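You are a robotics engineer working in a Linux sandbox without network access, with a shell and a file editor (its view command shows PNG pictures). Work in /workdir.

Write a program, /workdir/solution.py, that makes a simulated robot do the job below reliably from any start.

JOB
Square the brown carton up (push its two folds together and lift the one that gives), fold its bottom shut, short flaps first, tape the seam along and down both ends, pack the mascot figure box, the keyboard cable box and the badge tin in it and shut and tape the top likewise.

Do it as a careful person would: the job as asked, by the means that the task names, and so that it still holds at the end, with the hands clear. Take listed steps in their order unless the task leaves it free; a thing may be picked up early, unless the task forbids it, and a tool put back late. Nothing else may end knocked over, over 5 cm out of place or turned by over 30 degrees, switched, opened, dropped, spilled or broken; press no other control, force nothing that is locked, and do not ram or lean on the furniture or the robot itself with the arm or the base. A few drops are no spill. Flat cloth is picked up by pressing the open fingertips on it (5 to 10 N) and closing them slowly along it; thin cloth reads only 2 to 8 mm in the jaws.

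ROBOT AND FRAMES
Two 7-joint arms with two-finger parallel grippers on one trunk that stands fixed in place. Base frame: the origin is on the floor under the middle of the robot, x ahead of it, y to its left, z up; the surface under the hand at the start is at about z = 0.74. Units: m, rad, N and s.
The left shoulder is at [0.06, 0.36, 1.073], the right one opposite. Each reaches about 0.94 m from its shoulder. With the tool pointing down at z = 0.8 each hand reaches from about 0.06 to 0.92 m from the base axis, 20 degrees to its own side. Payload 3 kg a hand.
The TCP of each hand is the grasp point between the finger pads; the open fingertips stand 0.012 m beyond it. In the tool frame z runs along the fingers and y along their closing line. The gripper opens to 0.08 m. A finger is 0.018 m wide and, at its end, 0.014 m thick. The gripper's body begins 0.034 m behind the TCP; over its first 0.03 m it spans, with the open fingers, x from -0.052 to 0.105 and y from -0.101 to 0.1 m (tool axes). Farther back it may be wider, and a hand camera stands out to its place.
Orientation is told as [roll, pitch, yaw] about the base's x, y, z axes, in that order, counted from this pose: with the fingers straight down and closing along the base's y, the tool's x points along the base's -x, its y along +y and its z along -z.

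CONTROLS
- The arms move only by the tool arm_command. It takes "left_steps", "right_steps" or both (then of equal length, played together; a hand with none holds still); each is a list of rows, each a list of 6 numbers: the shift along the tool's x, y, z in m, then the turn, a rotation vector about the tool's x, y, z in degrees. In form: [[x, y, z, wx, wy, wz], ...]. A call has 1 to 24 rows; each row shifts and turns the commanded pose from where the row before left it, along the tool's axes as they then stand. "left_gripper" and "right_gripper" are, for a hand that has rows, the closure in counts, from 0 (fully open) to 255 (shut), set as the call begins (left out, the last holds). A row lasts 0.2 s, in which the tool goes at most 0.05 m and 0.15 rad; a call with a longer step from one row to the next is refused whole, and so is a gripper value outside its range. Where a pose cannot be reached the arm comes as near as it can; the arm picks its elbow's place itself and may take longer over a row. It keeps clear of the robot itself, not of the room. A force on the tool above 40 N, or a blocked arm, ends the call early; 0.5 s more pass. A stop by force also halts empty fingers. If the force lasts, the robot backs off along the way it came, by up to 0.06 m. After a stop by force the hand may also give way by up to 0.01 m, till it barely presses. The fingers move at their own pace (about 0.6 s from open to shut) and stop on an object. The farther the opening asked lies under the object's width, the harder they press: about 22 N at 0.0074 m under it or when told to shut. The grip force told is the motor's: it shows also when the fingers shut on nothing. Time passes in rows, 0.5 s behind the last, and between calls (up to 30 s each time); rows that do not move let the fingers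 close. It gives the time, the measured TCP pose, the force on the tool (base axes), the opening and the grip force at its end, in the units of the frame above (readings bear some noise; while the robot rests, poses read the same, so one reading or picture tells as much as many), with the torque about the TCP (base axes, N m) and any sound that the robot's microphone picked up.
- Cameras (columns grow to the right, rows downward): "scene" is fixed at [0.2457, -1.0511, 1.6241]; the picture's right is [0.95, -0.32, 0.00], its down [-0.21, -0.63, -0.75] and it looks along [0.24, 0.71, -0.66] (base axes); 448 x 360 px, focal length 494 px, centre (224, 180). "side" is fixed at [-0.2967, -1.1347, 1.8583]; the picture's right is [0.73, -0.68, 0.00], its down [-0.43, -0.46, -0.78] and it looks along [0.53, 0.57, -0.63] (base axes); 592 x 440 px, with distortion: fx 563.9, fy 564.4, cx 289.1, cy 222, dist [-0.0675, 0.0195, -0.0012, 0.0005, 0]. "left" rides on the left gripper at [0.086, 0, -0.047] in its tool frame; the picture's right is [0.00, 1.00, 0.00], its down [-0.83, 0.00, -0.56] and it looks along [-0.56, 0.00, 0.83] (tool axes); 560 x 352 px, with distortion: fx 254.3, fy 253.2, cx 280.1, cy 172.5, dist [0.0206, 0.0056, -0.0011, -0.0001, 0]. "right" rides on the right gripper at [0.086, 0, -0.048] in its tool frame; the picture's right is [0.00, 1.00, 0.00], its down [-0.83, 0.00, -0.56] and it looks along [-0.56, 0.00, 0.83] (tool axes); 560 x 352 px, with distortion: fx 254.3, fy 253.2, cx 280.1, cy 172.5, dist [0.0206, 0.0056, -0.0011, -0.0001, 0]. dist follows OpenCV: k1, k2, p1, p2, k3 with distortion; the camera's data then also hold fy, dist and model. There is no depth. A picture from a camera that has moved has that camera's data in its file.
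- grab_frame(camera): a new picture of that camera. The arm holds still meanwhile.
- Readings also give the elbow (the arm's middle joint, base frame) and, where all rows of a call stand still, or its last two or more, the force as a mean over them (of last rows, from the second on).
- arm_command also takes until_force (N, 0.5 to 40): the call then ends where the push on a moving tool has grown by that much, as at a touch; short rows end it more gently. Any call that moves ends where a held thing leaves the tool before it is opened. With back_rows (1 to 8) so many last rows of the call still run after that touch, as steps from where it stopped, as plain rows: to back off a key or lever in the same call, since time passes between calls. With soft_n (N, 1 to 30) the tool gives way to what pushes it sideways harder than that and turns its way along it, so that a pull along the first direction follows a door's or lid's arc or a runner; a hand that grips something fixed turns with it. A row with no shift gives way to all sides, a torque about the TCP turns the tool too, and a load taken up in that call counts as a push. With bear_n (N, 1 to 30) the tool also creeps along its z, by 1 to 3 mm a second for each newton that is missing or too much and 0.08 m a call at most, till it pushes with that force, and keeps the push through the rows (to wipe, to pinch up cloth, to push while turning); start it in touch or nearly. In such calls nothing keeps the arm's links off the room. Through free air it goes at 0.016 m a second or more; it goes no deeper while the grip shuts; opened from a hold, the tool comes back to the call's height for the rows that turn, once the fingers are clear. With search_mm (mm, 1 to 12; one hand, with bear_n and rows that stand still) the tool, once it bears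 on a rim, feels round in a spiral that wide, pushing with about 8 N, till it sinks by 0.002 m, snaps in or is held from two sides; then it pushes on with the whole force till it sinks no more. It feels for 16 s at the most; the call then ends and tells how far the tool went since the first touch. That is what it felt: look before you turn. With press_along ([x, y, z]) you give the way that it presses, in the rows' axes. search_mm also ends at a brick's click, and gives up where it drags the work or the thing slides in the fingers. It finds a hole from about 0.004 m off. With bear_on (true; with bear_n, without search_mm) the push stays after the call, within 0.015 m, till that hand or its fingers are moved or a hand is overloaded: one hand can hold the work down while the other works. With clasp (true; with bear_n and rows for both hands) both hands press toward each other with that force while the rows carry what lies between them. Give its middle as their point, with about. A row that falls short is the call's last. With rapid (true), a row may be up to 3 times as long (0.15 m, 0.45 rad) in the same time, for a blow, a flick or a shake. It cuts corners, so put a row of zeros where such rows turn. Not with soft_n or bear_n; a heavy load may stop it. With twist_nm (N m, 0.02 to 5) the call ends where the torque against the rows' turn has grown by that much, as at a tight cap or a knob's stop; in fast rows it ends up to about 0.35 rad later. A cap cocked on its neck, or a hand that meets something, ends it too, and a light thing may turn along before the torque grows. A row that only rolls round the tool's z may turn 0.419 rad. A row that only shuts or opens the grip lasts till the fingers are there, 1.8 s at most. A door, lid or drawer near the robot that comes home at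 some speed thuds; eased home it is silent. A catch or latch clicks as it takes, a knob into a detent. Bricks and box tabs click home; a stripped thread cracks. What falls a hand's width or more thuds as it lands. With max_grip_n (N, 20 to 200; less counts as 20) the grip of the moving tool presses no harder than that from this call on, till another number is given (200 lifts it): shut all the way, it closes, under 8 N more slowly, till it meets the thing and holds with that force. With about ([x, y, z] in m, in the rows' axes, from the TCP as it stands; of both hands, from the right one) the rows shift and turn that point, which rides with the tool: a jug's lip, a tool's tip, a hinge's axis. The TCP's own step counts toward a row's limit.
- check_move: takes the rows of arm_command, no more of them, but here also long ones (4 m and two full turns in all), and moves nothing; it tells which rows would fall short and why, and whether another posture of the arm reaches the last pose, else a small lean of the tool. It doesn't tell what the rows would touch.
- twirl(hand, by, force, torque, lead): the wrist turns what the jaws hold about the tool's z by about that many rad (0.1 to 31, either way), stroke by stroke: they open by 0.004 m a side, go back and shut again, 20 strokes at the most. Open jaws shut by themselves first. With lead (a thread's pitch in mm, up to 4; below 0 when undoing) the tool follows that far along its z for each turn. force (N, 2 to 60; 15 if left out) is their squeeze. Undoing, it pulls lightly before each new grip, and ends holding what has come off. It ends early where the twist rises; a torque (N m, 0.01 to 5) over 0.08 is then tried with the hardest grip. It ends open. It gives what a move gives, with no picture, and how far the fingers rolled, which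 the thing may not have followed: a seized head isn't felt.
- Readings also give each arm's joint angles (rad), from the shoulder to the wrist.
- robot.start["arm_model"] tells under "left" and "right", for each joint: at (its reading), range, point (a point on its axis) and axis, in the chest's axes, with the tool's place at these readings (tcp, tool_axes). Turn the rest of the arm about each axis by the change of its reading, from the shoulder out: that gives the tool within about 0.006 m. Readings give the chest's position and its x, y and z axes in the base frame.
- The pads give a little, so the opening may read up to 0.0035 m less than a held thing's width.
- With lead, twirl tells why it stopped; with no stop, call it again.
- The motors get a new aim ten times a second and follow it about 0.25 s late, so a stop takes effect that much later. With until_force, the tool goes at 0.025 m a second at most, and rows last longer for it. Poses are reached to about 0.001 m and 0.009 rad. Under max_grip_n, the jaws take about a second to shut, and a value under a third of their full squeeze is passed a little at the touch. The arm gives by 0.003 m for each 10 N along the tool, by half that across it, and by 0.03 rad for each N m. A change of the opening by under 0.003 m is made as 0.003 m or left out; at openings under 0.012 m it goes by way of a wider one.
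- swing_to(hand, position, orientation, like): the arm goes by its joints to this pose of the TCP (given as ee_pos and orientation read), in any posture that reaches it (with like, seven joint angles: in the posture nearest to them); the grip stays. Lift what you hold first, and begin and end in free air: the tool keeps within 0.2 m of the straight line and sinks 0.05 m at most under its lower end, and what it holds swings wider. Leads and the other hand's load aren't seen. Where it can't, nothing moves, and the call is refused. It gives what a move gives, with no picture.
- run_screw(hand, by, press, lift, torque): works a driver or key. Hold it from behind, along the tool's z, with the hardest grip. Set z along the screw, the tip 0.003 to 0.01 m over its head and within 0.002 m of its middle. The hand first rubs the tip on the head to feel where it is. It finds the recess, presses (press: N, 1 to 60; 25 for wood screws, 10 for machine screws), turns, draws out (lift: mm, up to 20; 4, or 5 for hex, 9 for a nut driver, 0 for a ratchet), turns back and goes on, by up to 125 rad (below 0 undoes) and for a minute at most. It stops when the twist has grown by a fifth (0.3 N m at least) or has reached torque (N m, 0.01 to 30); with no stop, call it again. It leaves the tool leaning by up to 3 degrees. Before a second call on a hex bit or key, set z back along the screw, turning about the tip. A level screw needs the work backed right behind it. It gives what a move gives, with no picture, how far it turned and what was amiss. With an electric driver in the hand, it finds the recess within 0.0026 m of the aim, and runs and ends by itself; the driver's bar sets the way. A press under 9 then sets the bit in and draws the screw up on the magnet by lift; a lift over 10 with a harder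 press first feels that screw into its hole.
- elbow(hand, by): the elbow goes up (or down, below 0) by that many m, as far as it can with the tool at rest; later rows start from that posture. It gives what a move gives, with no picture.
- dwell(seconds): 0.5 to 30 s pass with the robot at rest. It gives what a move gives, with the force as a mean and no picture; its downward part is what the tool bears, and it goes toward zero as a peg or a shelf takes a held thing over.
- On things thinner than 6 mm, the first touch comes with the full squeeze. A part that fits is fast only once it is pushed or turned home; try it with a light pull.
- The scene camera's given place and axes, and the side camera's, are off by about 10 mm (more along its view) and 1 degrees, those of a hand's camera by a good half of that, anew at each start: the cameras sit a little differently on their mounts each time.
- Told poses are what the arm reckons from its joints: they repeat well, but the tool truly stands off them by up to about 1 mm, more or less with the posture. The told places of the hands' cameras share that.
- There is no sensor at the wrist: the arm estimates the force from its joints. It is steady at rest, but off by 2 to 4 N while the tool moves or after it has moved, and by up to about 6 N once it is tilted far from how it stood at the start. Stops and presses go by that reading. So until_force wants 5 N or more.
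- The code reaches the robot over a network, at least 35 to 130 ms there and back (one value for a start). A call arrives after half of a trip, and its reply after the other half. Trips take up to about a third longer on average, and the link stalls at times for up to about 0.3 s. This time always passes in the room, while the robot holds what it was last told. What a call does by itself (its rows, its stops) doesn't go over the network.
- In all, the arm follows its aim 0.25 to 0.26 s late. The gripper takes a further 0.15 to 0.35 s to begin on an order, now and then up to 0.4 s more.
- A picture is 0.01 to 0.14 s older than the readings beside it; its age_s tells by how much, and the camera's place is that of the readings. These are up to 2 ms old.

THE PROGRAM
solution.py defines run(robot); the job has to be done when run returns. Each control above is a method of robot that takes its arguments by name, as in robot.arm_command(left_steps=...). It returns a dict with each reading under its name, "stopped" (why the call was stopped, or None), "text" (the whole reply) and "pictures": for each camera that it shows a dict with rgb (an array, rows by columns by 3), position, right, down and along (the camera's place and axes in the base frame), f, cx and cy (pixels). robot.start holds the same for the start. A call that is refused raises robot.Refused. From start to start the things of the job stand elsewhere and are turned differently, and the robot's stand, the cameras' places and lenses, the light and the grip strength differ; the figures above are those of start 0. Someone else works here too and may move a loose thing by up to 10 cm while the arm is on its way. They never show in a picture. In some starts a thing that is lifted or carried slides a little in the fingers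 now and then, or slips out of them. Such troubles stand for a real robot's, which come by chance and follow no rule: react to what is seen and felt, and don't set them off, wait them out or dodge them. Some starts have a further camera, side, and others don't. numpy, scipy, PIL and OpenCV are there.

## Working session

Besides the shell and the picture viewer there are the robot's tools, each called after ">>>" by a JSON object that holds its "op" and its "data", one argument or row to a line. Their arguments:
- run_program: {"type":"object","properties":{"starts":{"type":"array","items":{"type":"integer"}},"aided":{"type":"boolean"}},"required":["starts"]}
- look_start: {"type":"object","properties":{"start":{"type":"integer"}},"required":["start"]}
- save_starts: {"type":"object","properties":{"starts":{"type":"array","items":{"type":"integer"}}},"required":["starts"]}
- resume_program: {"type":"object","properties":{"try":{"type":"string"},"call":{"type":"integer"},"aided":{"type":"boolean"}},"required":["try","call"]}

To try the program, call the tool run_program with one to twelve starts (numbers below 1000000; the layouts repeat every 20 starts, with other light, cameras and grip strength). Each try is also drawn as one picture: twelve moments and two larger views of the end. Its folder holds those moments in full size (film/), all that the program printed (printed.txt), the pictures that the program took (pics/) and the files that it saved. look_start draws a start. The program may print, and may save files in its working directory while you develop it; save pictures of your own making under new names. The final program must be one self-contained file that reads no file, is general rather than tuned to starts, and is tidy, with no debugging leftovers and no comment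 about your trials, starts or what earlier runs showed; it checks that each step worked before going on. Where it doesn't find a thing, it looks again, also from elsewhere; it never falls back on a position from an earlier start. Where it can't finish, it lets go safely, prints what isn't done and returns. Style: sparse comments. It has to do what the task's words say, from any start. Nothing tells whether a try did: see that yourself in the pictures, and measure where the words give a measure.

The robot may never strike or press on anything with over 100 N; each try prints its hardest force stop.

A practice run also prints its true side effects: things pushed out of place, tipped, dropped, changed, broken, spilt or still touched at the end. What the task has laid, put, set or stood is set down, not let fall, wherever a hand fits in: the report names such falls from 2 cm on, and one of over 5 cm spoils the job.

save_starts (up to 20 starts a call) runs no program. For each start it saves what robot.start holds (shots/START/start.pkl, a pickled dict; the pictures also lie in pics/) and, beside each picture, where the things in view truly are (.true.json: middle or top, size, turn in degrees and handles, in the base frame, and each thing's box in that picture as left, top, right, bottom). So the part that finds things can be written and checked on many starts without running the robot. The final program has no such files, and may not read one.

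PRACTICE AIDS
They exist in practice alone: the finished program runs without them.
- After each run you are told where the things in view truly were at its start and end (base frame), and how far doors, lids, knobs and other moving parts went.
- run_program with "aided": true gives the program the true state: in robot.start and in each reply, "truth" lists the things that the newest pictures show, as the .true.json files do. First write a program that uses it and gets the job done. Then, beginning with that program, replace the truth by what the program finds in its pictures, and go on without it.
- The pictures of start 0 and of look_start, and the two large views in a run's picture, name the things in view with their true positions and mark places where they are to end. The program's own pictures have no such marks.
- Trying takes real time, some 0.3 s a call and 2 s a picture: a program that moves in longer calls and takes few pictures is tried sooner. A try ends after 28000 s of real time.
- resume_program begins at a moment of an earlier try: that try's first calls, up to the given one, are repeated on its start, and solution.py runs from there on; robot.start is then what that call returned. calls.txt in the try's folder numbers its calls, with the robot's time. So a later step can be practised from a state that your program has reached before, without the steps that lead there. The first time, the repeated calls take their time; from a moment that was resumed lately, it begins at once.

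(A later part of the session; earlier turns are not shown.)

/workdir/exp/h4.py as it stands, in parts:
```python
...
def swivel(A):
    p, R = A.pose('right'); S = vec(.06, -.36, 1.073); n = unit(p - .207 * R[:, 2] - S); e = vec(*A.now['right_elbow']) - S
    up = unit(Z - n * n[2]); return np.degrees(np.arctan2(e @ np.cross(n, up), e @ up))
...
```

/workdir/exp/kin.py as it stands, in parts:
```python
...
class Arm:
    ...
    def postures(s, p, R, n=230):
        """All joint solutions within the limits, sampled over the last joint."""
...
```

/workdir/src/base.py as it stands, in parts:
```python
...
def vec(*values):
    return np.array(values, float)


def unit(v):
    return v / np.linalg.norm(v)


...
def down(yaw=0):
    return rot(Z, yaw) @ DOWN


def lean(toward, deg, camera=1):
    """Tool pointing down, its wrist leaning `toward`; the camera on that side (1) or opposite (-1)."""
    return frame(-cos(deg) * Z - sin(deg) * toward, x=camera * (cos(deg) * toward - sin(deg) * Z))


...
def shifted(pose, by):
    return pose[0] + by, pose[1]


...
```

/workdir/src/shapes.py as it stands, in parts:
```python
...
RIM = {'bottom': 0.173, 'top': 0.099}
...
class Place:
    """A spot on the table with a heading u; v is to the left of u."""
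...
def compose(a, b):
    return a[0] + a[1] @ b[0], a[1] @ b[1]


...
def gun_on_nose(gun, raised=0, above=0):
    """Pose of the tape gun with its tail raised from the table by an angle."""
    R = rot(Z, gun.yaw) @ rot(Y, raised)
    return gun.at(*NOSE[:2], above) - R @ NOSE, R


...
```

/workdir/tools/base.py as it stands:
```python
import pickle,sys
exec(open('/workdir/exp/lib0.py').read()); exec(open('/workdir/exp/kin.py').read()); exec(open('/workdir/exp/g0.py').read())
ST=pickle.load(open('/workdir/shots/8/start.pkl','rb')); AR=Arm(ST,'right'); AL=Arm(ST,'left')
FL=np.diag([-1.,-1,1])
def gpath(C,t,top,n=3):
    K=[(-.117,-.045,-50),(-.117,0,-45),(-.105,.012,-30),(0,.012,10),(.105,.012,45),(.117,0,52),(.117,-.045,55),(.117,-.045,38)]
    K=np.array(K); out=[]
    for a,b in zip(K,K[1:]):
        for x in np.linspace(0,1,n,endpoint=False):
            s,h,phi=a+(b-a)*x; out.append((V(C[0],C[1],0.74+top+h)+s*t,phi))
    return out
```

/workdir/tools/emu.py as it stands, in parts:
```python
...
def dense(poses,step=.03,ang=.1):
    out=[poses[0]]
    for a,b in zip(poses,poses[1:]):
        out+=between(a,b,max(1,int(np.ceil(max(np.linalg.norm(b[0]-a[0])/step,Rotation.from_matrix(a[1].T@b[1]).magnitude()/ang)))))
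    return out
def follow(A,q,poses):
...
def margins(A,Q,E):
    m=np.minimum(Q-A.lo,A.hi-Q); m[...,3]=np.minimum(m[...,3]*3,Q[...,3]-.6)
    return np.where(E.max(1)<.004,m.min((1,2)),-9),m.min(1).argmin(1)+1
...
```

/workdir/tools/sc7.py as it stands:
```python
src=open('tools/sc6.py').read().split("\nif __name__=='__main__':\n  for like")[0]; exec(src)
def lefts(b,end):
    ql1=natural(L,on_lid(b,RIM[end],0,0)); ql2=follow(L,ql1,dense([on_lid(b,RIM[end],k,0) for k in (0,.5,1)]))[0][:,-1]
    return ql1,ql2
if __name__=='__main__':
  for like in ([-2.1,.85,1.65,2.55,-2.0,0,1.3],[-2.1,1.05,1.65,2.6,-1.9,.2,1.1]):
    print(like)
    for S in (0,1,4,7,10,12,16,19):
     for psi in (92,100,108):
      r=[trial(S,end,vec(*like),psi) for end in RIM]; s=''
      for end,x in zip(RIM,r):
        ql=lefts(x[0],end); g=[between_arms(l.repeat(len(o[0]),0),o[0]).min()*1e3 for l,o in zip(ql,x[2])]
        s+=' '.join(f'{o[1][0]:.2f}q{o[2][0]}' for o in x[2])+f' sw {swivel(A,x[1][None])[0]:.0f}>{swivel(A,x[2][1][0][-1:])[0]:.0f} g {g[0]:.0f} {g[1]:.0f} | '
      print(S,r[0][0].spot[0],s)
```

View /workdir/v/a.png

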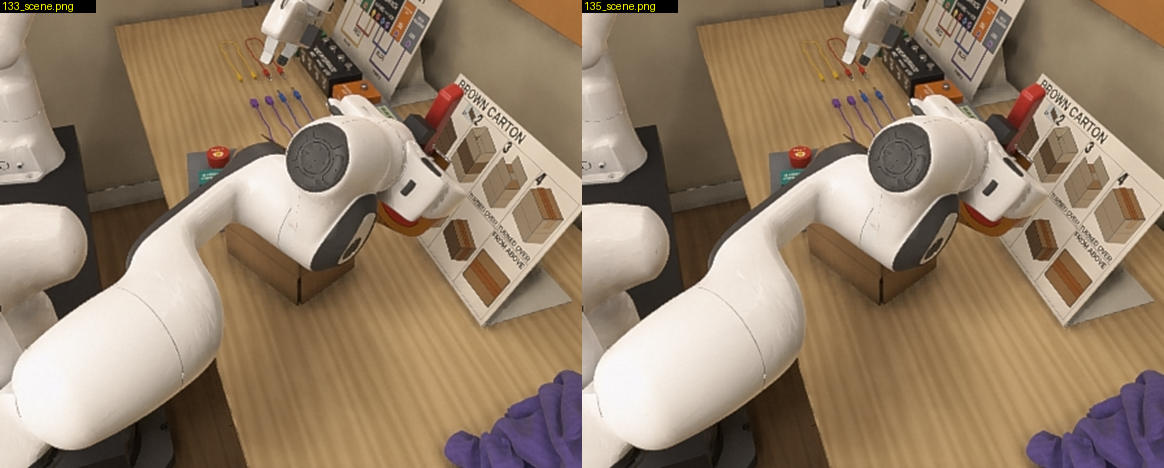

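```bash
cd /workdir; cat > tools/sc13.py <<'E'
src=open('tools/sc8.py').read().split("\ncases=[]")[0]; exec(src)
hold=(vec(-.038,-.016,.036),lean(-X,30,-1))
KK=[(-.17,.05,-20),(-.135,-.05,-48),(-.116,-.05,-48),(-.116,0,-45),(-.105,.01,-25),(-.07,.01,-20),(.05,.01,-20),(.05,.01,-42),(.03,.04,-42),(-.17,.05,-20)]
def spinpath(a,e,sg,pw):
    rv=Rotation.from_matrix(e[1]@a[1].T).as_rotvec()
    if np.sign(rv@a[1][:,2])!=sg: rv=rv-2*np.pi*unit(rv)
    return [(a[0]+(e[0]-a[0])*k**pw,Rotation.from_rotvec(rv*k).as_matrix()@a[1]) for k in np.linspace(0,1,12)]
for S in (0,1,7,10,12,15,16):
  g=Place(*HM[str(S)][0]); pick=compose(gun_on_nose(g),hold); up=shifted(pick,.22*Z)
  for mode in ('spin','lean'):
    p0=(vec(.5,-.4,1.08),down(0))
    if mode=='spin': way=[p0,(p0[0],down(90)),(up[0],down(150)),up,pick,up]
    else: way=[p0]+spinpath((up[0],lean(-g.u,30,1)),up,-1,1)+[pick,up]
    p,R,_=A.fk(EASY); Q,_,E=follow(A,EASY,dense([(p,R)]+way)); m,j=margins(A,Q,E); s=f'{S} {mode} {m[0]:.2f}q{j[0]} {Q[0,-1]}'
    for end in RIM:
        P=G(Place(*HM[str(S)][1][:2],115),end,KK); q=Q[:,-1]
        for path in (spinpath(up,P[0],1,1),P,spinpath(up,P[0],1,1)[::-1]+[pick]):
            Q2,_,E=follow(A,q,dense(path)); m,j=margins(A,Q2,E); q=Q2[:,-1]; s+=f' {m[0]:.2f}q{j[0]}/{swivel(A,q)[0]:.0f}'
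        s+=' |'
    print(s)
E
time python3 tools/sc13.py
```

```text
0 spin 0.02q7 [ 0.76 -0.65 -1.35  2.65 -0.78  0.36 -3.29] 0.36q7/32 0.07q6/38 -0.05q3/8 | 0.36q7/42 -0.09q6/50 0.58q7/46 |
0 lean 0.09q3 [ 0.76 -0.65 -1.35  2.65 -0.78  0.36 -3.29] 0.36q7/32 0.07q6/38 -0.05q3/8 | 0.36q7/42 -0.09q6/50 0.58q7/46 |
1 spin -1.43q7 [ 1.42  1.18 -1.75  2.44  1.7   1.25 -4.53] -0.87q7/-66 0.46q5/-64 -0.77q7/-116 | -0.87q7/-62 0.35q5/-59 -0.76q7/-116 |
1 lean -0.26q7 [ 1.16 -0.35 -1.41  2.56 -0.43  0.19 -3.28] 0.37q7/29 0.17q5/22 0.06q3/12 | 0.32q6/54 -0.24q6/46 0.35q6/57 |
7 spin -0.07q7 [ 0.81 -0.89 -1.44  2.58 -0.92  0.56 -3.39] 0.27q7/40 0.16q6/42 0.31q7/43 | 0.27q7/48 -0.09q6/53 0.39q7/61 |
7 lean -0.08q6 [ 1.93 -0.23 -2.59  2.07 -2.61 -0.65 -1.4 ] -0.46q6/36 -0.12q6/35 -0.44q6/23 | -0.40q6/44 -0.08q6/44 -0.38q6/23 |
10 spin 0.02q6 [ 0.92 -0.5  -1.19  2.7  -0.96  0.26 -2.76] 0.47q6/38 -0.09q6/40 0.46q6/59 | 0.25q6/51 -0.29q6/43 0.27q6/61 |
10 lean 0.02q6 [ 0.92 -0.5  -1.19  2.7  -0.96  0.26 -2.76] 0.47q6/38 -0.09q6/40 0.46q6/59 | 0.25q6/51 -0.29q6/43 0.27q6/61 |
12 spin -9.00q6 [ 1.54  0.13 -2.46  2.51 -2.21 -0.68 -1.78] -0.38q6/35 -0.08q6/33 -0.35q6/12 | -0.31q6/43 -0.03q6/43 -0.29q6/12 |
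12 lean -9.00q6 [ 1.54  0.13 -2.47  2.51 -2.21 -0.68 -1.78] -0.38q6/35 -0.08q6/33 -0.35q6/12 | -0.31q6/43 -0.03q6/43 -0.29q6/12 |
15 spin -0.15q6 [ 1.75  0.3  -2.59  2.66 -2.1  -0.62 -1.65] -0.37q6/36 -0.12q6/34 -0.33q6/14 | -0.28q6/43 -0.08q6/44 -0.25q6/14 |
15 lean -0.32q6 [-0.61 -0.24 -0.13  2.59 -2.43 -0.49 -1.31] -0.45q6/36 -0.12q6/34 -0.33q6/4 | -0.37q6/43 -0.08q6/44 -0.25q6/4 |
16 spin -0.12q6 [ 2.02  0.25 -2.45  2.57 -2.13 -0.57 -1.51] -0.27q6/35 0.23q7/56 0.28q2/82 | -0.17q6/58 0.15q2/56 -0.08q6/44 |
16 lean -0.30q6 [-0.09 -0.17 -0.23  2.49 -2.55 -0.44 -1.08] -0.34q6/-1 -0.36q6/-2 -0.31q6/7 | -0.28q6/12 -0.35q6/38 0.20q6/71 |
real	0m6.703s
user	0m6.670s
sys	0m0.093s
```

```bash
cd /workdir; cat > tools/sc14.py <<'E'
src=open('tools/sc13.py').read().split("\nfor S in (0,1,7")[0]; exec(src)
for S in range(0,20):
  g=Place(*HM[str(S)][0]); pick=compose(gun_on_nose(g),hold); up=shifted(pick,.25*Z); s=f'{S}'
  for pose in (up,pick):
    q=A.postures(*pose,n=700); q=q[(q[:,4]>0)&(q[:,2]>0)&(q[:,5]>0)&(q[:,6]>0)]
    if not len(q): s+=' none'; continue
    m=np.minimum(q-A.lo,A.hi-q).min(1); i=m.argmax(); s+=f' {m[i]:.2f} sw{swivel(A,q[[i]])[0]:.0f} {q[i]}'
  if len(q):
    for end in RIM:
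        P=G(Place(*HM[str(S)][1][:2],115),end,KK); qq=q[[i]]
        for path in ([pick]+spinpath(up,P[0],-1,1),P,spinpath(up,P[0],-1,1)[::-1]+[pick]):
            Q2,_,E=follow(A,qq,dense(path)); m,j=margins(A,Q2,E); qq=Q2[:,-1]; s+=f' {m[0]:.2f}q{j[0]}/{swivel(A,qq)[0]:.0f}'
        s+=' |'
  print(s)
E
time python3 tools/sc14.py
```

```text
0 0.49 sw-58 [-1.83 -1.01  1.21  2.54  1.51  1.26  1.55] 0.71 sw10 [-0.74  0.48  0.38  2.32  2.08  0.14  0.47] 0.28q7/-3 0.88q5/-3 0.27q7/11 | 0.28q7/1 0.64q5/1 0.27q7/12 |
1 0.29 sw-71 [-1.72 -1.2   1.32  2.42  1.65  1.31  1.79] 0.74 sw0 [-0.07  0.53  0.01  2.19  2.12  0.16  0.76] -0.16q7/-2 0.48q5/-2 -0.08q7/43 | -0.16q7/-0 0.18q5/-0 -0.08q7/7 |
2 0.12 sw-85 [-1.5  -1.58  1.02  2.92  1.56  1.7   1.61] 0.37 sw6 [-0.63  0.28  0.38  2.67  2.49  0.29  0.09] 0.11q4/-4 0.80q5/-3 0.11q4/7 | 0.11q4/-3 0.52q5/-3 0.11q4/7 |
3 0.30 sw-76 [-1.73 -1.3   1.23  2.58  1.66  1.39  1.77] 0.58 sw-37 [-2.27 -0.77  2.16  2.46  2.17  0.69  1.14] 0.23q7/-33 0.16q3/30 -9.00q6/9 | 0.23q7/-40 0.41q1/-27 -0.00q6/43 |
4 0.11 sw-75 [-1.46 -1.44  1.    2.93  1.5   1.48  1.71] 0.35 sw0 [-0.3   0.25  0.    2.69  2.51  0.35  0.23] -0.01q4/-7 0.69q5/-7 0.09q4/7 | -0.01q4/-8 0.41q5/-9 0.09q4/7 |
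5 0.24 sw-83 [-1.71 -1.48  1.11  2.79  1.63  1.58  1.69] 0.44 sw0 [-0.33  0.33  0.    2.55  2.42  0.3   0.35] 0.09q7/-4 0.78q5/-4 0.13q7/5 | 0.09q7/-4 0.50q5/-4 0.12q7/5 |
6 0.42 sw-62 [-1.98 -1.04  1.36  2.35  1.58  1.25  1.66] 0.79 sw0 [-0.28  0.55  0.    2.18  1.86  0.22  0.89] -0.00q7/1 0.88q5/2 0.00q7/3 | -0.00q7/0 0.61q5/0 0.00q7/3 |
7 0.54 sw-60 [-1.97 -1.02  1.22  2.5   1.5   1.4   1.37] 0.68 sw16 [-0.99  0.52  0.57  2.35  1.72  0.11  0.59] 0.46q7/-6 0.67q4/-6 0.45q7/16 | 0.46q7/-4 0.62q4/-4 0.45q7/17 |
8 0.29 sw-77 [-1.72 -1.35  1.18  2.69  1.64  1.41  1.79] 0.50 sw-31 [-2.36 -0.67  2.19  2.54  2.24  0.63  1.04] -0.49q7/62 0.08q6/61 -0.50q7/43 | -0.49q7/57 -0.12q6/54 -0.47q1/43 |
9 0.42 sw-54 [-1.73 -0.95  1.18  2.6   1.48  1.13  1.66] 0.66 sw1 [-0.38  0.43  0.03  2.37  2.2   0.24  0.55] 0.08q7/-1 0.88q4/-0 0.10q7/5 | 0.08q7/-1 0.60q5/-1 0.10q7/5 |
10 0.18 sw-77 [-1.49 -1.33  1.23  2.62  1.65  1.33  1.9 ] 0.58 sw-29 [-2.19 -0.66  2.28  2.45  2.25  0.53  1.1 ] -0.58q7/43 -0.53q6/14 -0.58q7/-22 | -0.58q7/-7 -0.83q6/-7 -0.55q7/-22 |
11 0.29 sw-76 [-1.63 -1.31  1.24  2.58  1.66  1.39  1.79] 0.60 sw-31 [-2.26 -0.69  2.24  2.44  2.17  0.6   1.09] -0.44q7/54 -0.05q6/50 -0.44q7/-21 | -0.44q7/43 -0.16q6/45 -0.44q7/-21 |
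12 0.24 sw-68 [-1.8  -1.27  1.03  2.8   1.49  1.51  1.45] 0.49 sw15 [-1.25  0.42  0.68  2.54  2.35  0.15  0.  ] -0.46q1/73 0.14q6/68 -0.41q1/44 | -0.46q1/67 -0.08q6/58 -0.42q1/44 |
13 0.29 sw-76 [-1.61 -1.32  1.21  2.63  1.65  1.39  1.79] 0.56 sw-28 [-2.31 -0.64  2.26  2.48  2.21  0.57  1.03] -0.46q7/66 0.08q6/63 -0.46q7/-26 | -0.46q7/60 -0.11q6/54 -0.46q7/-26 |
14 0.29 sw-73 [-1.87 -1.22  1.33  2.39  1.67  1.33  1.79] 0.73 sw0 [-0.18  0.54  0.01  2.17  2.07  0.16  0.81] -0.17q7/-1 0.73q5/-0 -0.12q7/8 | -0.17q7/-0 0.45q5/-0 -0.13q7/8 |
15 0.13 sw-77 [-1.59 -1.45  1.03  2.9   1.53  1.47  1.75] 0.31 sw-18 [-2.55 -0.41  2.29  2.72  2.38  0.54  0.67] -0.21q1/23 0.24q3/27 -0.02q1/10 | -0.26q1/11 0.19q1/-21 0.12q5/10 |
16 0.21 sw-66 [-1.2  -1.24  1.06  2.83  1.5   1.23  1.82] 0.41 sw-15 [-2.37 -0.41  2.44  2.62  2.41  0.45  0.68] -9.00q7/37 -0.48q6/39 -0.48q7/47 | -9.00q7/31 -0.35q6/38 -0.04q6/7 |
17 0.28 sw-70 [-1.76 -1.21  1.24  2.57  1.62  1.29  1.8 ] 0.59 sw-42 [-2.27 -0.85  2.11  2.45  2.18  0.73  1.23] 0.22q7/-37 0.18q3/30 0.02q6/8 | 0.22q7/-44 0.33q1/-34 0.01q6/40 |
18 0.22 sw-74 [-1.47 -1.31  1.18  2.7   1.61  1.32  1.86] 0.52 sw-23 [-2.32 -0.55  2.33  2.52  2.31  0.49  0.94] -0.53q7/60 0.02q6/58 -0.55q7/44 | -0.53q7/53 -0.16q6/51 -0.49q7/44 |
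19 0.38 sw-55 [-1.55 -0.99  1.15  2.64  1.48  1.13  1.69] 0.58 sw0 [-0.22  0.41  0.01  2.4   2.28  0.24  0.5 ] 0.07q7/-3 0.71q5/-2 0.10q7/5 | 0.07q7/-4 0.41q5/-4 0.10q7/5 |
real	0m7.750s
user	0m7.839s
sys	0m0.067s
```

```bash
cd /workdir && ls && wc -l src/*.py exp/m2.py exp/h4.py exp/h5.py && cat src/base.py
```

```text
__pycache__
exp
mk.sh
mkm.sh
pics
runs
shots
solution.py
src
start0
tools
v
  185 src/base.py
   44 src/dev.py
  248 src/shapes.py
  442 src/steps.py
   46 src/stub.py
   11 src/sv.py
   34 exp/m2.py
   60 exp/h4.py
   22 exp/h5.py
 1092 total
"""Squares a flat carton up, shuts and tapes its bottom, packs three things, shuts and tapes its top."""
import cv2
import numpy as np
from scipy.optimize import least_squares
from scipy.spatial.transform import Rotation

X, Y, Z = np.eye(3)
HANDS = ('left', 'right')
SIDE = {'left': 1, 'right': -1}
DOWN = np.diag([-1.0, 1.0, -1.0])
TIP = 0.012
OPEN, SHUT = 0, 255
EASY_POSTURE = (0, 0, 0, 2.2, 0, 1, 0)


class Trouble(Exception):
    pass


# ---------------------------------------------------------------- geometry

def vec(*values):
    return np.array(values, float)


def unit(v):
    return v / np.linalg.norm(v)


def cos(deg):
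    return np.cos(np.radians(deg))


def sin(deg):
    return np.sin(np.radians(deg))


def rot(axis, deg):
    return Rotation.from_rotvec(unit(axis) * np.radians(deg)).as_matrix()


def heading(deg):
    return vec(cos(deg), sin(deg), 0)


def bearing(v):
    return np.degrees(np.arctan2(v[1], v[0]))


def wrap(deg, period=360):
    return (deg + period / 2) % period - period / 2


def frame(z, x=None, y=None):
    z = unit(z)
    x = unit(np.cross(y, z) if x is None else x - z * (x @ z))
    return np.column_stack([x, np.cross(z, x), z])


def down(yaw=0):
    return rot(Z, yaw) @ DOWN


def lean(toward, deg, camera=1):
    """Tool pointing down, its wrist leaning `toward`; the camera on that side (1) or opposite (-1)."""
    return frame(-cos(deg) * Z - sin(deg) * toward, x=camera * (cos(deg) * toward - sin(deg) * Z))


def touching(point, normal, R):
    """Pose in which the fingertips' foremost edge lies on a surface."""
    return point - R @ vec(-0.009 * np.clip(8 * normal @ R[:, 0], -1, 1), 0, TIP), R


def shifted(pose, by):
    return pose[0] + by, pose[1]


def between(a, b, n):
    turn = Rotation.from_matrix(a[1].T @ b[1]).as_rotvec()
    return [(a[0] + (b[0] - a[0]) * k, a[1] @ Rotation.from_rotvec(turn * k).as_matrix())
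            for k in np.arange(1, n + 1) / n]


def ramp(keys, steps):
    """Rows of numbers through the keys, no column changing by more than its step."""
    keys = np.array(keys, float)
    out = [keys[0]]
    for a, b in zip(keys, keys[1:]):
        n = max(1, int(np.ceil(np.max(np.abs(b - a) / steps))))
        out += [a + (b - a) * k / n for k in range(1, n + 1)]
    return out


def counts(opening):
    return int(round(255 * (1 - opening / 0.08)))


# ---------------------------------------------------------------- the arms

class Arms:
    def __init__(self, robot):
        self.robot = robot
        self.now = robot.start
        self.heard = ''
        self.aim = {h: self.pose(h) for h in HANDS}

    def pose(self, hand):
        R = Rotation.from_euler('xyz', self.now[hand + '_orientation']).as_matrix() @ DOWN
        return vec(*self.now[hand + '_ee_pos']), R

    def force(self, hand):
        return vec(*self.now[hand + '_force'])

    def width(self, hand):
        return self.now[hand + '_width']

    def call(self, name, **args):
        reply = getattr(self.robot, name)(**args)
        if 'left_ee_pos' in reply:
            self.now = reply
        self.heard += str(reply.get('heard', ''))
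        return reply

    def rows(self, start, poses):
        out = []
        for (p0, R0), (p1, R1) in zip([start] + poses, poses):
            turn = Rotation.from_matrix(R0.T @ R1).as_rotvec(degrees=True)
            out.append([float(v) for v in np.r_[R0.T @ (p1 - p0), turn]])
        return out

    def move(self, step=0.045, grip=None, must=True, left=None, right=None, **options):
        """Takes the hands together through their poses; tells whether they got to the end."""
        goals = {h: g if isinstance(g, list) else [g] for h, g in zip(HANDS, (left, right)) if g is not None}
        paths = {h: [self.aim[h]] for h in goals}
        for k in range(max(map(len, goals.values()))):
            legs = {h: (paths[h][-1], g[min(k, len(g) - 1)]) for h, g in goals.items()}
            n = max(max(np.linalg.norm(b[0] - a[0]) / step, Rotation.from_matrix(a[1].T @ b[1]).magnitude() / 0.14)
                    for a, b in legs.values())
            for h, (a, b) in legs.items():
                paths[h] += between(a, b, max(1, int(np.ceil(n - 1e-6))))
        for i in range(1, len(next(iter(paths.values()))), 24):
            args = {h + '_steps': self.rows(p[i - 1], p[i:i + 24]) for h, p in paths.items()}
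            args.update({h + '_gripper': g for h, g in (grip or {}).items()})
            reply = self.call('arm_command', **args, **options)
            why = reply['stopped'] or next((k for k in reply if 'out of reach' in k), None)
            for h, p in paths.items():
                self.aim[h] = self.pose(h) if why else p[i:i + 24][-1]
            if why and must:
                raise Trouble(why)
            if why:
                return False
        return True

    def play(self, moments, step=0.045, **options):
        return self.move(step, **{h: [m[h] for m in moments] for h in moments[0]}, **options)

    def lag(self, hand, point=vec(0, 0, 0)):
        """How far what the hand touches keeps a point of it from its aim."""
        (p, R), (aim, aim_R) = self.pose(hand), self.aim[hand]
        return p - aim + (R - aim_R) @ point

    def rise(self, height, *hands):
        low = {h: (vec(*self.aim[h][0][:2], height), self.aim[h][1]) for h in hands or HANDS if self.aim[h][0][2] < height}
        if low:
            self.move(**low)

    def grip(self, **args):
        closure = {h: args.pop(h) for h in HANDS if h in args}
        self.move(grip=closure, **{h: [self.aim[h]] * 2 for h in closure}, **args)

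    def shift(self, step=0.045, **by):
        return self.move(step, **{h: shifted(self.aim[h], d) for h, d in by.items()})

    def swing(self, hand, pose, like=EASY_POSTURE):
        angles = Rotation.from_matrix(pose[1] @ DOWN).as_euler('xyz')
        reply = self.call('swing_to', hand=hand, position=[float(v) for v in pose[0]],
                          orientation=[float(v) for v in angles], like=[float(v) for v in like])
        self.aim[hand] = self.pose(hand) if reply['stopped'] else pose
        if reply['stopped']:
            raise Trouble(reply['stopped'])

    def untwist(self):
        for h in HANDS:
            if (np.abs(self.now[h + '_joint angles'][:5:2]) > (0.8, 1.2, 1.5)).any():
                self.swing(h, self.aim[h])
```

```bash
cd /workdir && cat src/shapes.py
```

```text
# ---------------------------------------------------------------- the things, and the hands' poses on them

TABLE = 0.74
HALF_LONG, HALF_WIDE, WALL, FLAP, BOARD = 0.105, 0.075, 0.101, 0.076, 0.0036
END, FACE = HALF_LONG + BOARD, HALF_WIDE + BOARD
HINGE = HALF_WIDE + BOARD / 2
RIM = {'bottom': 0.173, 'top': 0.099}
ITEMS = {'mascot figure box': (0.110, 0.052, 0.042), 'keyboard cable box': (0.100, 0.050, 0.032),
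         'badge tin': (0.054, 0.054, 0.030)}
TRAY = (0.150, 0.300, 0.006)
# in the frame of the lying tape gun: x toward its nose, z up from the table
ROLL, ROLLER, NOSE, HANDLE = vec(0.035, 0.011, 0.03), vec(0.1415, -0.049, 0.029), vec(0.152, 0, 0), vec(-0.126, -0.016, 0.027)
GUN_LEAN, TAPING_YAW = 51, 125


class Place:
    """A spot on the table with a heading u; v is to the left of u."""

    def __init__(self, x, y, yaw):
        self.x, self.y, self.yaw = x, y, yaw
        self.u, self.v = heading(yaw), heading(yaw + 90)
        self.spot = np.array([[x, y, yaw]], float)

    def at(self, u=0, v=0, z=0):
        return vec(self.x, self.y, TABLE + z) + u * self.u + v * self.v

    def moved(self, u=0, v=0, turn=0):
        return Place(*self.at(u, v)[:2], self.yaw + turn)

    def toward(self, other, k):
        return Place(self.x + k * (other.x - self.x), self.y + k * (other.y - self.y),
                     self.yaw + k * wrap(other.yaw - self.yaw))

    def gap(self, other):
        return np.hypot(self.x - other.x, self.y - other.y) + 0.002 * abs(wrap(self.yaw - other.yaw))


ORIGIN = Place(0, 0, 0)


CAMERA_AT = vec(0.086, 0, -0.0475)
CAMERA_AXES = np.column_stack([Y, unit(vec(-0.8264, 0, -0.563)), unit(vec(-0.563, 0, 0.8264))])


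def viewing(eye, target, yaw):
    """Hand pose that puts its camera at eye, looking at target, the hand turned by yaw."""
    along = unit(target - eye)
    right = heading(yaw + 90)
    right = unit(right - along * (right @ along))
    R = np.column_stack([right, np.cross(along, right), along]) @ CAMERA_AXES.T
    return eye - R @ CAMERA_AT, R


def on_flat(spot, height):
    """Both hands upright, either side of a spot whose heading runs from the left hand to the right."""
    return {h: touching(spot.at(-0.1 * s, 0, 2 * BOARD + height), Z, lean(-s * spot.u, 0)) for h, s in SIDE.items()}


def squeeze(flat, angle, rock, left_lean, right_lean, press):
    """Hands on the two folds of the carton, opened by angle and rocked onto its lower crease."""
    crease, u = flat.at(0.03, 0, 0.0033), flat.u
    press -= 0.0033 * min(1, angle / 60)
    left, right = lean(-u, left_lean), lean(u, right_lean)
    return {'left': (crease + 2 * HALF_LONG * (sin(rock) * Z - cos(rock) * u) + press * u
                     + left @ vec(0.009, 0, -0.011), left),
            'right': (crease + 2 * HALF_WIDE * (sin(angle - rock) * Z + cos(angle - rock) * u) - press * u
                      + right @ vec(0.009, 0, -0.0085), right)}


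SQUEEZE = ((2, 0, 0, -12, 0.009), (12, 0, 0, -11, 0.009), (40, 0, 0, 0, 0.002), (60, 12, 5, 0, 0.001),
           (90, 32, 12, 0, 0), (128, 54, 27, 10, 0), (133, 52, 38, 25, 0), (135, 45.6, 50, 45, 0.003))


def upend(place, height, turn, spread=0):
    """Hands on the fully squeezed carton, its middle over the place and turned toward standing."""
    angle, rock, left_lean, right_lean, press = SQUEEZE[-1]
    middle = sum(p for p, _ in squeeze(place, *SQUEEZE[-1]).values()) / 2
    ease = 250 * spread
    K = rot(-place.u, turn)
    hands = squeeze(place, angle, rock, left_lean - ease, right_lean - ease, press - spread)
    return {h: (place.at(z=height) + K @ (p - middle), K @ R) for h, (p, R) in hands.items()}


def over_near_flap(box, rim, above=0):
    return box.at(0, HINGE, rim + FLAP - 0.014 + above), lean(box.u, 0)


def on_short_flaps(box, rim, inward, height):
    """One open finger of each hand on a short flap."""
    hands = {}
    for h, s in SIDE.items():
        R = rot(box.v, 10 * s) @ frame(-Z, y=box.u)
        hands[h] = box.at(s * (0.107 - inward), 0, rim + height) - R @ vec(0, -s * 0.04, TIP), R
    return hands


def across_short_flaps(box, rim, height):
    return touching(box.at(0, 0.03, rim + height), Z, lean(box.v, 0))


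def pinching_long_flap(box, rim, hand, angle, back=0):
    """The left hand takes the far flap, the right hand the near one, each from its own end."""
    s = SIDE[hand]
    K = rot(box.u, -s * angle)
    return box.at(0, -s * HINGE, rim + 0.004) + K @ (0.062 * Z + s * (0.093 + back) * box.u), K @ lean(s * box.u, 72, -1)


def on_long_flaps(box, rim, angle, above=0):
    """Shut fingers of the left hand on the outer face of the far flap, of the right hand on the near one."""
    out = HINGE + 0.012 - 0.052 * sin(angle)
    return {h: touching(box.at(0.04 * s, -s * out, rim + 0.006 + 0.052 * cos(angle) + above), Z, lean(s * box.u, 20))
            for h, s in SIDE.items()}


def on_lid(box, rim, aside, height):
    """Left fingertips across the seam (aside = 0), or beside it on the far flap (aside = 1)."""
    point = box.at(0.05, -0.062 * aside ** 2, rim + 0.006 + height)
    return touching(point, Z, lean(heading(box.yaw - 80 * aside), 12 + 18 * aside ** 0.4))


def compose(a, b):
    return a[0] + a[1] @ b[0], a[1] @ b[1]


def on_handle(angle):
    """Pose of the hand in the frame of the tape gun, which can swivel between the pads."""
    return HANDLE, lean(-X, angle, -1)


def at_ends(box, rim, gap, height=0):
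    return {h: touching(box.at(s * (END + gap), 0, rim - 0.028 + height), s * box.u, lean(s * box.u, 25)) for h, s in SIDE.items()}


def gun_on_nose(gun, raised=0, above=0):
    """Pose of the tape gun with its tail raised from the table by an angle."""
    R = rot(Z, gun.yaw) @ rot(Y, raised)
    return gun.at(*NOSE[:2], above) - R @ NOSE, R


def gun_hanging(roller, travel, tilt=0):
    """Pose of the tape gun with its roller at a point and its handle tilted toward the travel."""
    R = rot(Z, travel + 90) @ rot(X, tilt) @ rot(Y, 90)
    return roller - R @ ROLLER, R


def clasp(place, height, roll, left_gap, right_gap):
    """Fingertips on both end walls: the left pair turns the carton, the right tip is its pivot."""
    point, u = place.at(z=height), place.u
    pivot = lean(rot(Z, 8) @ -u, 77, -1)
    corner = vec(0.009, 0.008 * np.sign(pivot[:, 1] @ u), TIP)
    return {'left': touching(point + (END + left_gap) * u, u, rot(u, roll) @ lean(u, 77, -1)),
            'right': (point - (END + right_gap) * u - pivot @ corner, pivot)}


def on_item(item, slant, depth, yaw, above=0):
    place, size, base = item
    return place.at(z=base + size[2] - depth + above) + (size[0] / 2 - 0.013) * heading(yaw) * (slant > 0), lean(heading(yaw), slant)


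def in_box(box, tilt, along, height):
    """The near flap passes between the hand and its camera."""
    return box.at(along, HINGE - 0.038, height), rot(-box.v, tilt) @ rot(box.u, 18) @ frame(-Z, y=box.u)


# ---------------------------------------------------------------- room on the table

def lattice(low, high, step=0.02):
    axes = [np.linspace(a, b, 1 + int(np.ceil((b - a) / step))) for a, b in zip(low, high)]
    return np.stack(np.meshgrid(*axes), -1).reshape(-1, len(axes))


HAND_POINTS = np.vstack([lattice(*corners) for corners in (
    ((-0.009, -0.04, -0.034), (0.009, 0.04, TIP)), ((-0.022, -0.1, -0.034), (0.022, 0.1, -0.034)),
    ((-0.03, -0.1, -0.1), (0.03, 0.1, -0.046)),
    ((-0.052, -0.017, -0.08), (-0.04, 0.017, -0.042)), ((0.072, -0.02, -0.075), (0.108, 0.02, -0.042)),
    ((-0.04, -0.04, -0.3), (0.04, 0.04, -0.11)))])


def hand_points(*poses):
    poses = [q for pose in poses for q in (pose.values() if isinstance(pose, dict) else [pose])]
    return np.vstack([p + HAND_POINTS @ R.T for p, R in poses])


def outline(half_u, half_v):
    points = lattice((-half_u, -half_v, TABLE + 0.003), (half_u, half_v, TABLE + 0.003))
    return points[(np.abs(points[:, :2]) > vec(half_u, half_v) - 0.001).any(1)]


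def underside(*clouds):
    points = np.vstack(clouds)
    points = points[np.argsort(points[:, 2])]
    return points[np.unique(np.round(points[:, :2] / 0.012), axis=0, return_index=True)[1]]


def solid(place, size, base=0, radius=0, tilt=0):
    R = np.column_stack([place.u, place.v, Z]) @ rot(X, tilt)
    return place.at(z=base) + R[:, 2] * size[2] / 2, R, vec(*size) / 2 - vec(radius, radius, 0), radius


def gun_solids(gun):
    return [solid(gun.moved(-0.088, -0.016), (0.13, 0.02, 0.044)), solid(gun.moved(*ROLL[:2]), (0.108, 0.108, 0.055), radius=0.054),
            solid(gun.moved(0.11, -0.035), (0.09, 0.055, 0.056))]


def leaflet_solid(foot):
    return solid(foot.moved(0, 0.002), (0.42, 0.004, 0.285), tilt=-20)


def item_solid(name, place, size, base):
    return solid(place, size, base, size[0] / 2 if 'tin' in name else 0)


def distance(points, solids):
    least = np.full(points.shape[:-1], 1.0, np.float32)
    for centre, R, half, radius in solids:
        q = np.abs((points - centre.astype(np.float32)) @ R.astype(np.float32)) - half.astype(np.float32)
        side = np.hypot(np.maximum(q[..., 0], 0), np.maximum(q[..., 1], 0)) + np.minimum(q[..., :2].max(-1), 0) - radius
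        least = np.minimum(least, np.hypot(np.maximum(side, 0), np.maximum(q[..., 2], 0))
                           + np.minimum(np.maximum(side, q[..., 2]), 0))
    return least


def spread(points, spots):
    """Points given about the origin, as they lie at each spot (x, y, yaw)."""
    c, s = cos(spots[:, 2:]), sin(spots[:, 2:])
    x, y, z = points.T
    return np.stack(np.broadcast_arrays(spots[:, :1] + c * x - s * y, spots[:, 1:2] + s * x + c * y, z), -1)


def room(shape, spots, solids):
    parts = np.array_split(spots, 1 + len(spots) // 200)
    return np.concatenate([distance(spread(shape, part).astype(np.float32), solids).min(1) for part in parts])


def leeway(moments, spots=ORIGIN.spot):
    """How far the wrists stay from being too near to, or too far from, their shoulders."""
    spans = []
    for h, (p, R) in [hand for moment in moments for hand in moment.items()]:
        tcp, wrist = spread(np.array([p, p - 0.207 * R[:, 2]]), spots).transpose(1, 0, 2)
        axis, arm = (tcp - wrist) / 0.207, wrist - vec(0.06, 0.36 * SIDE[h], 1.073)
        spans.append(np.hypot((arm * axis).sum(1), np.linalg.norm(np.cross(arm, axis), axis=1) - 0.088))
    return np.minimum(np.min(spans, 0) - 0.24, 0.7 - np.max(spans, 0))


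def in_reach(moments, spots):
    return spots[leeway(moments, spots) > 0]
```

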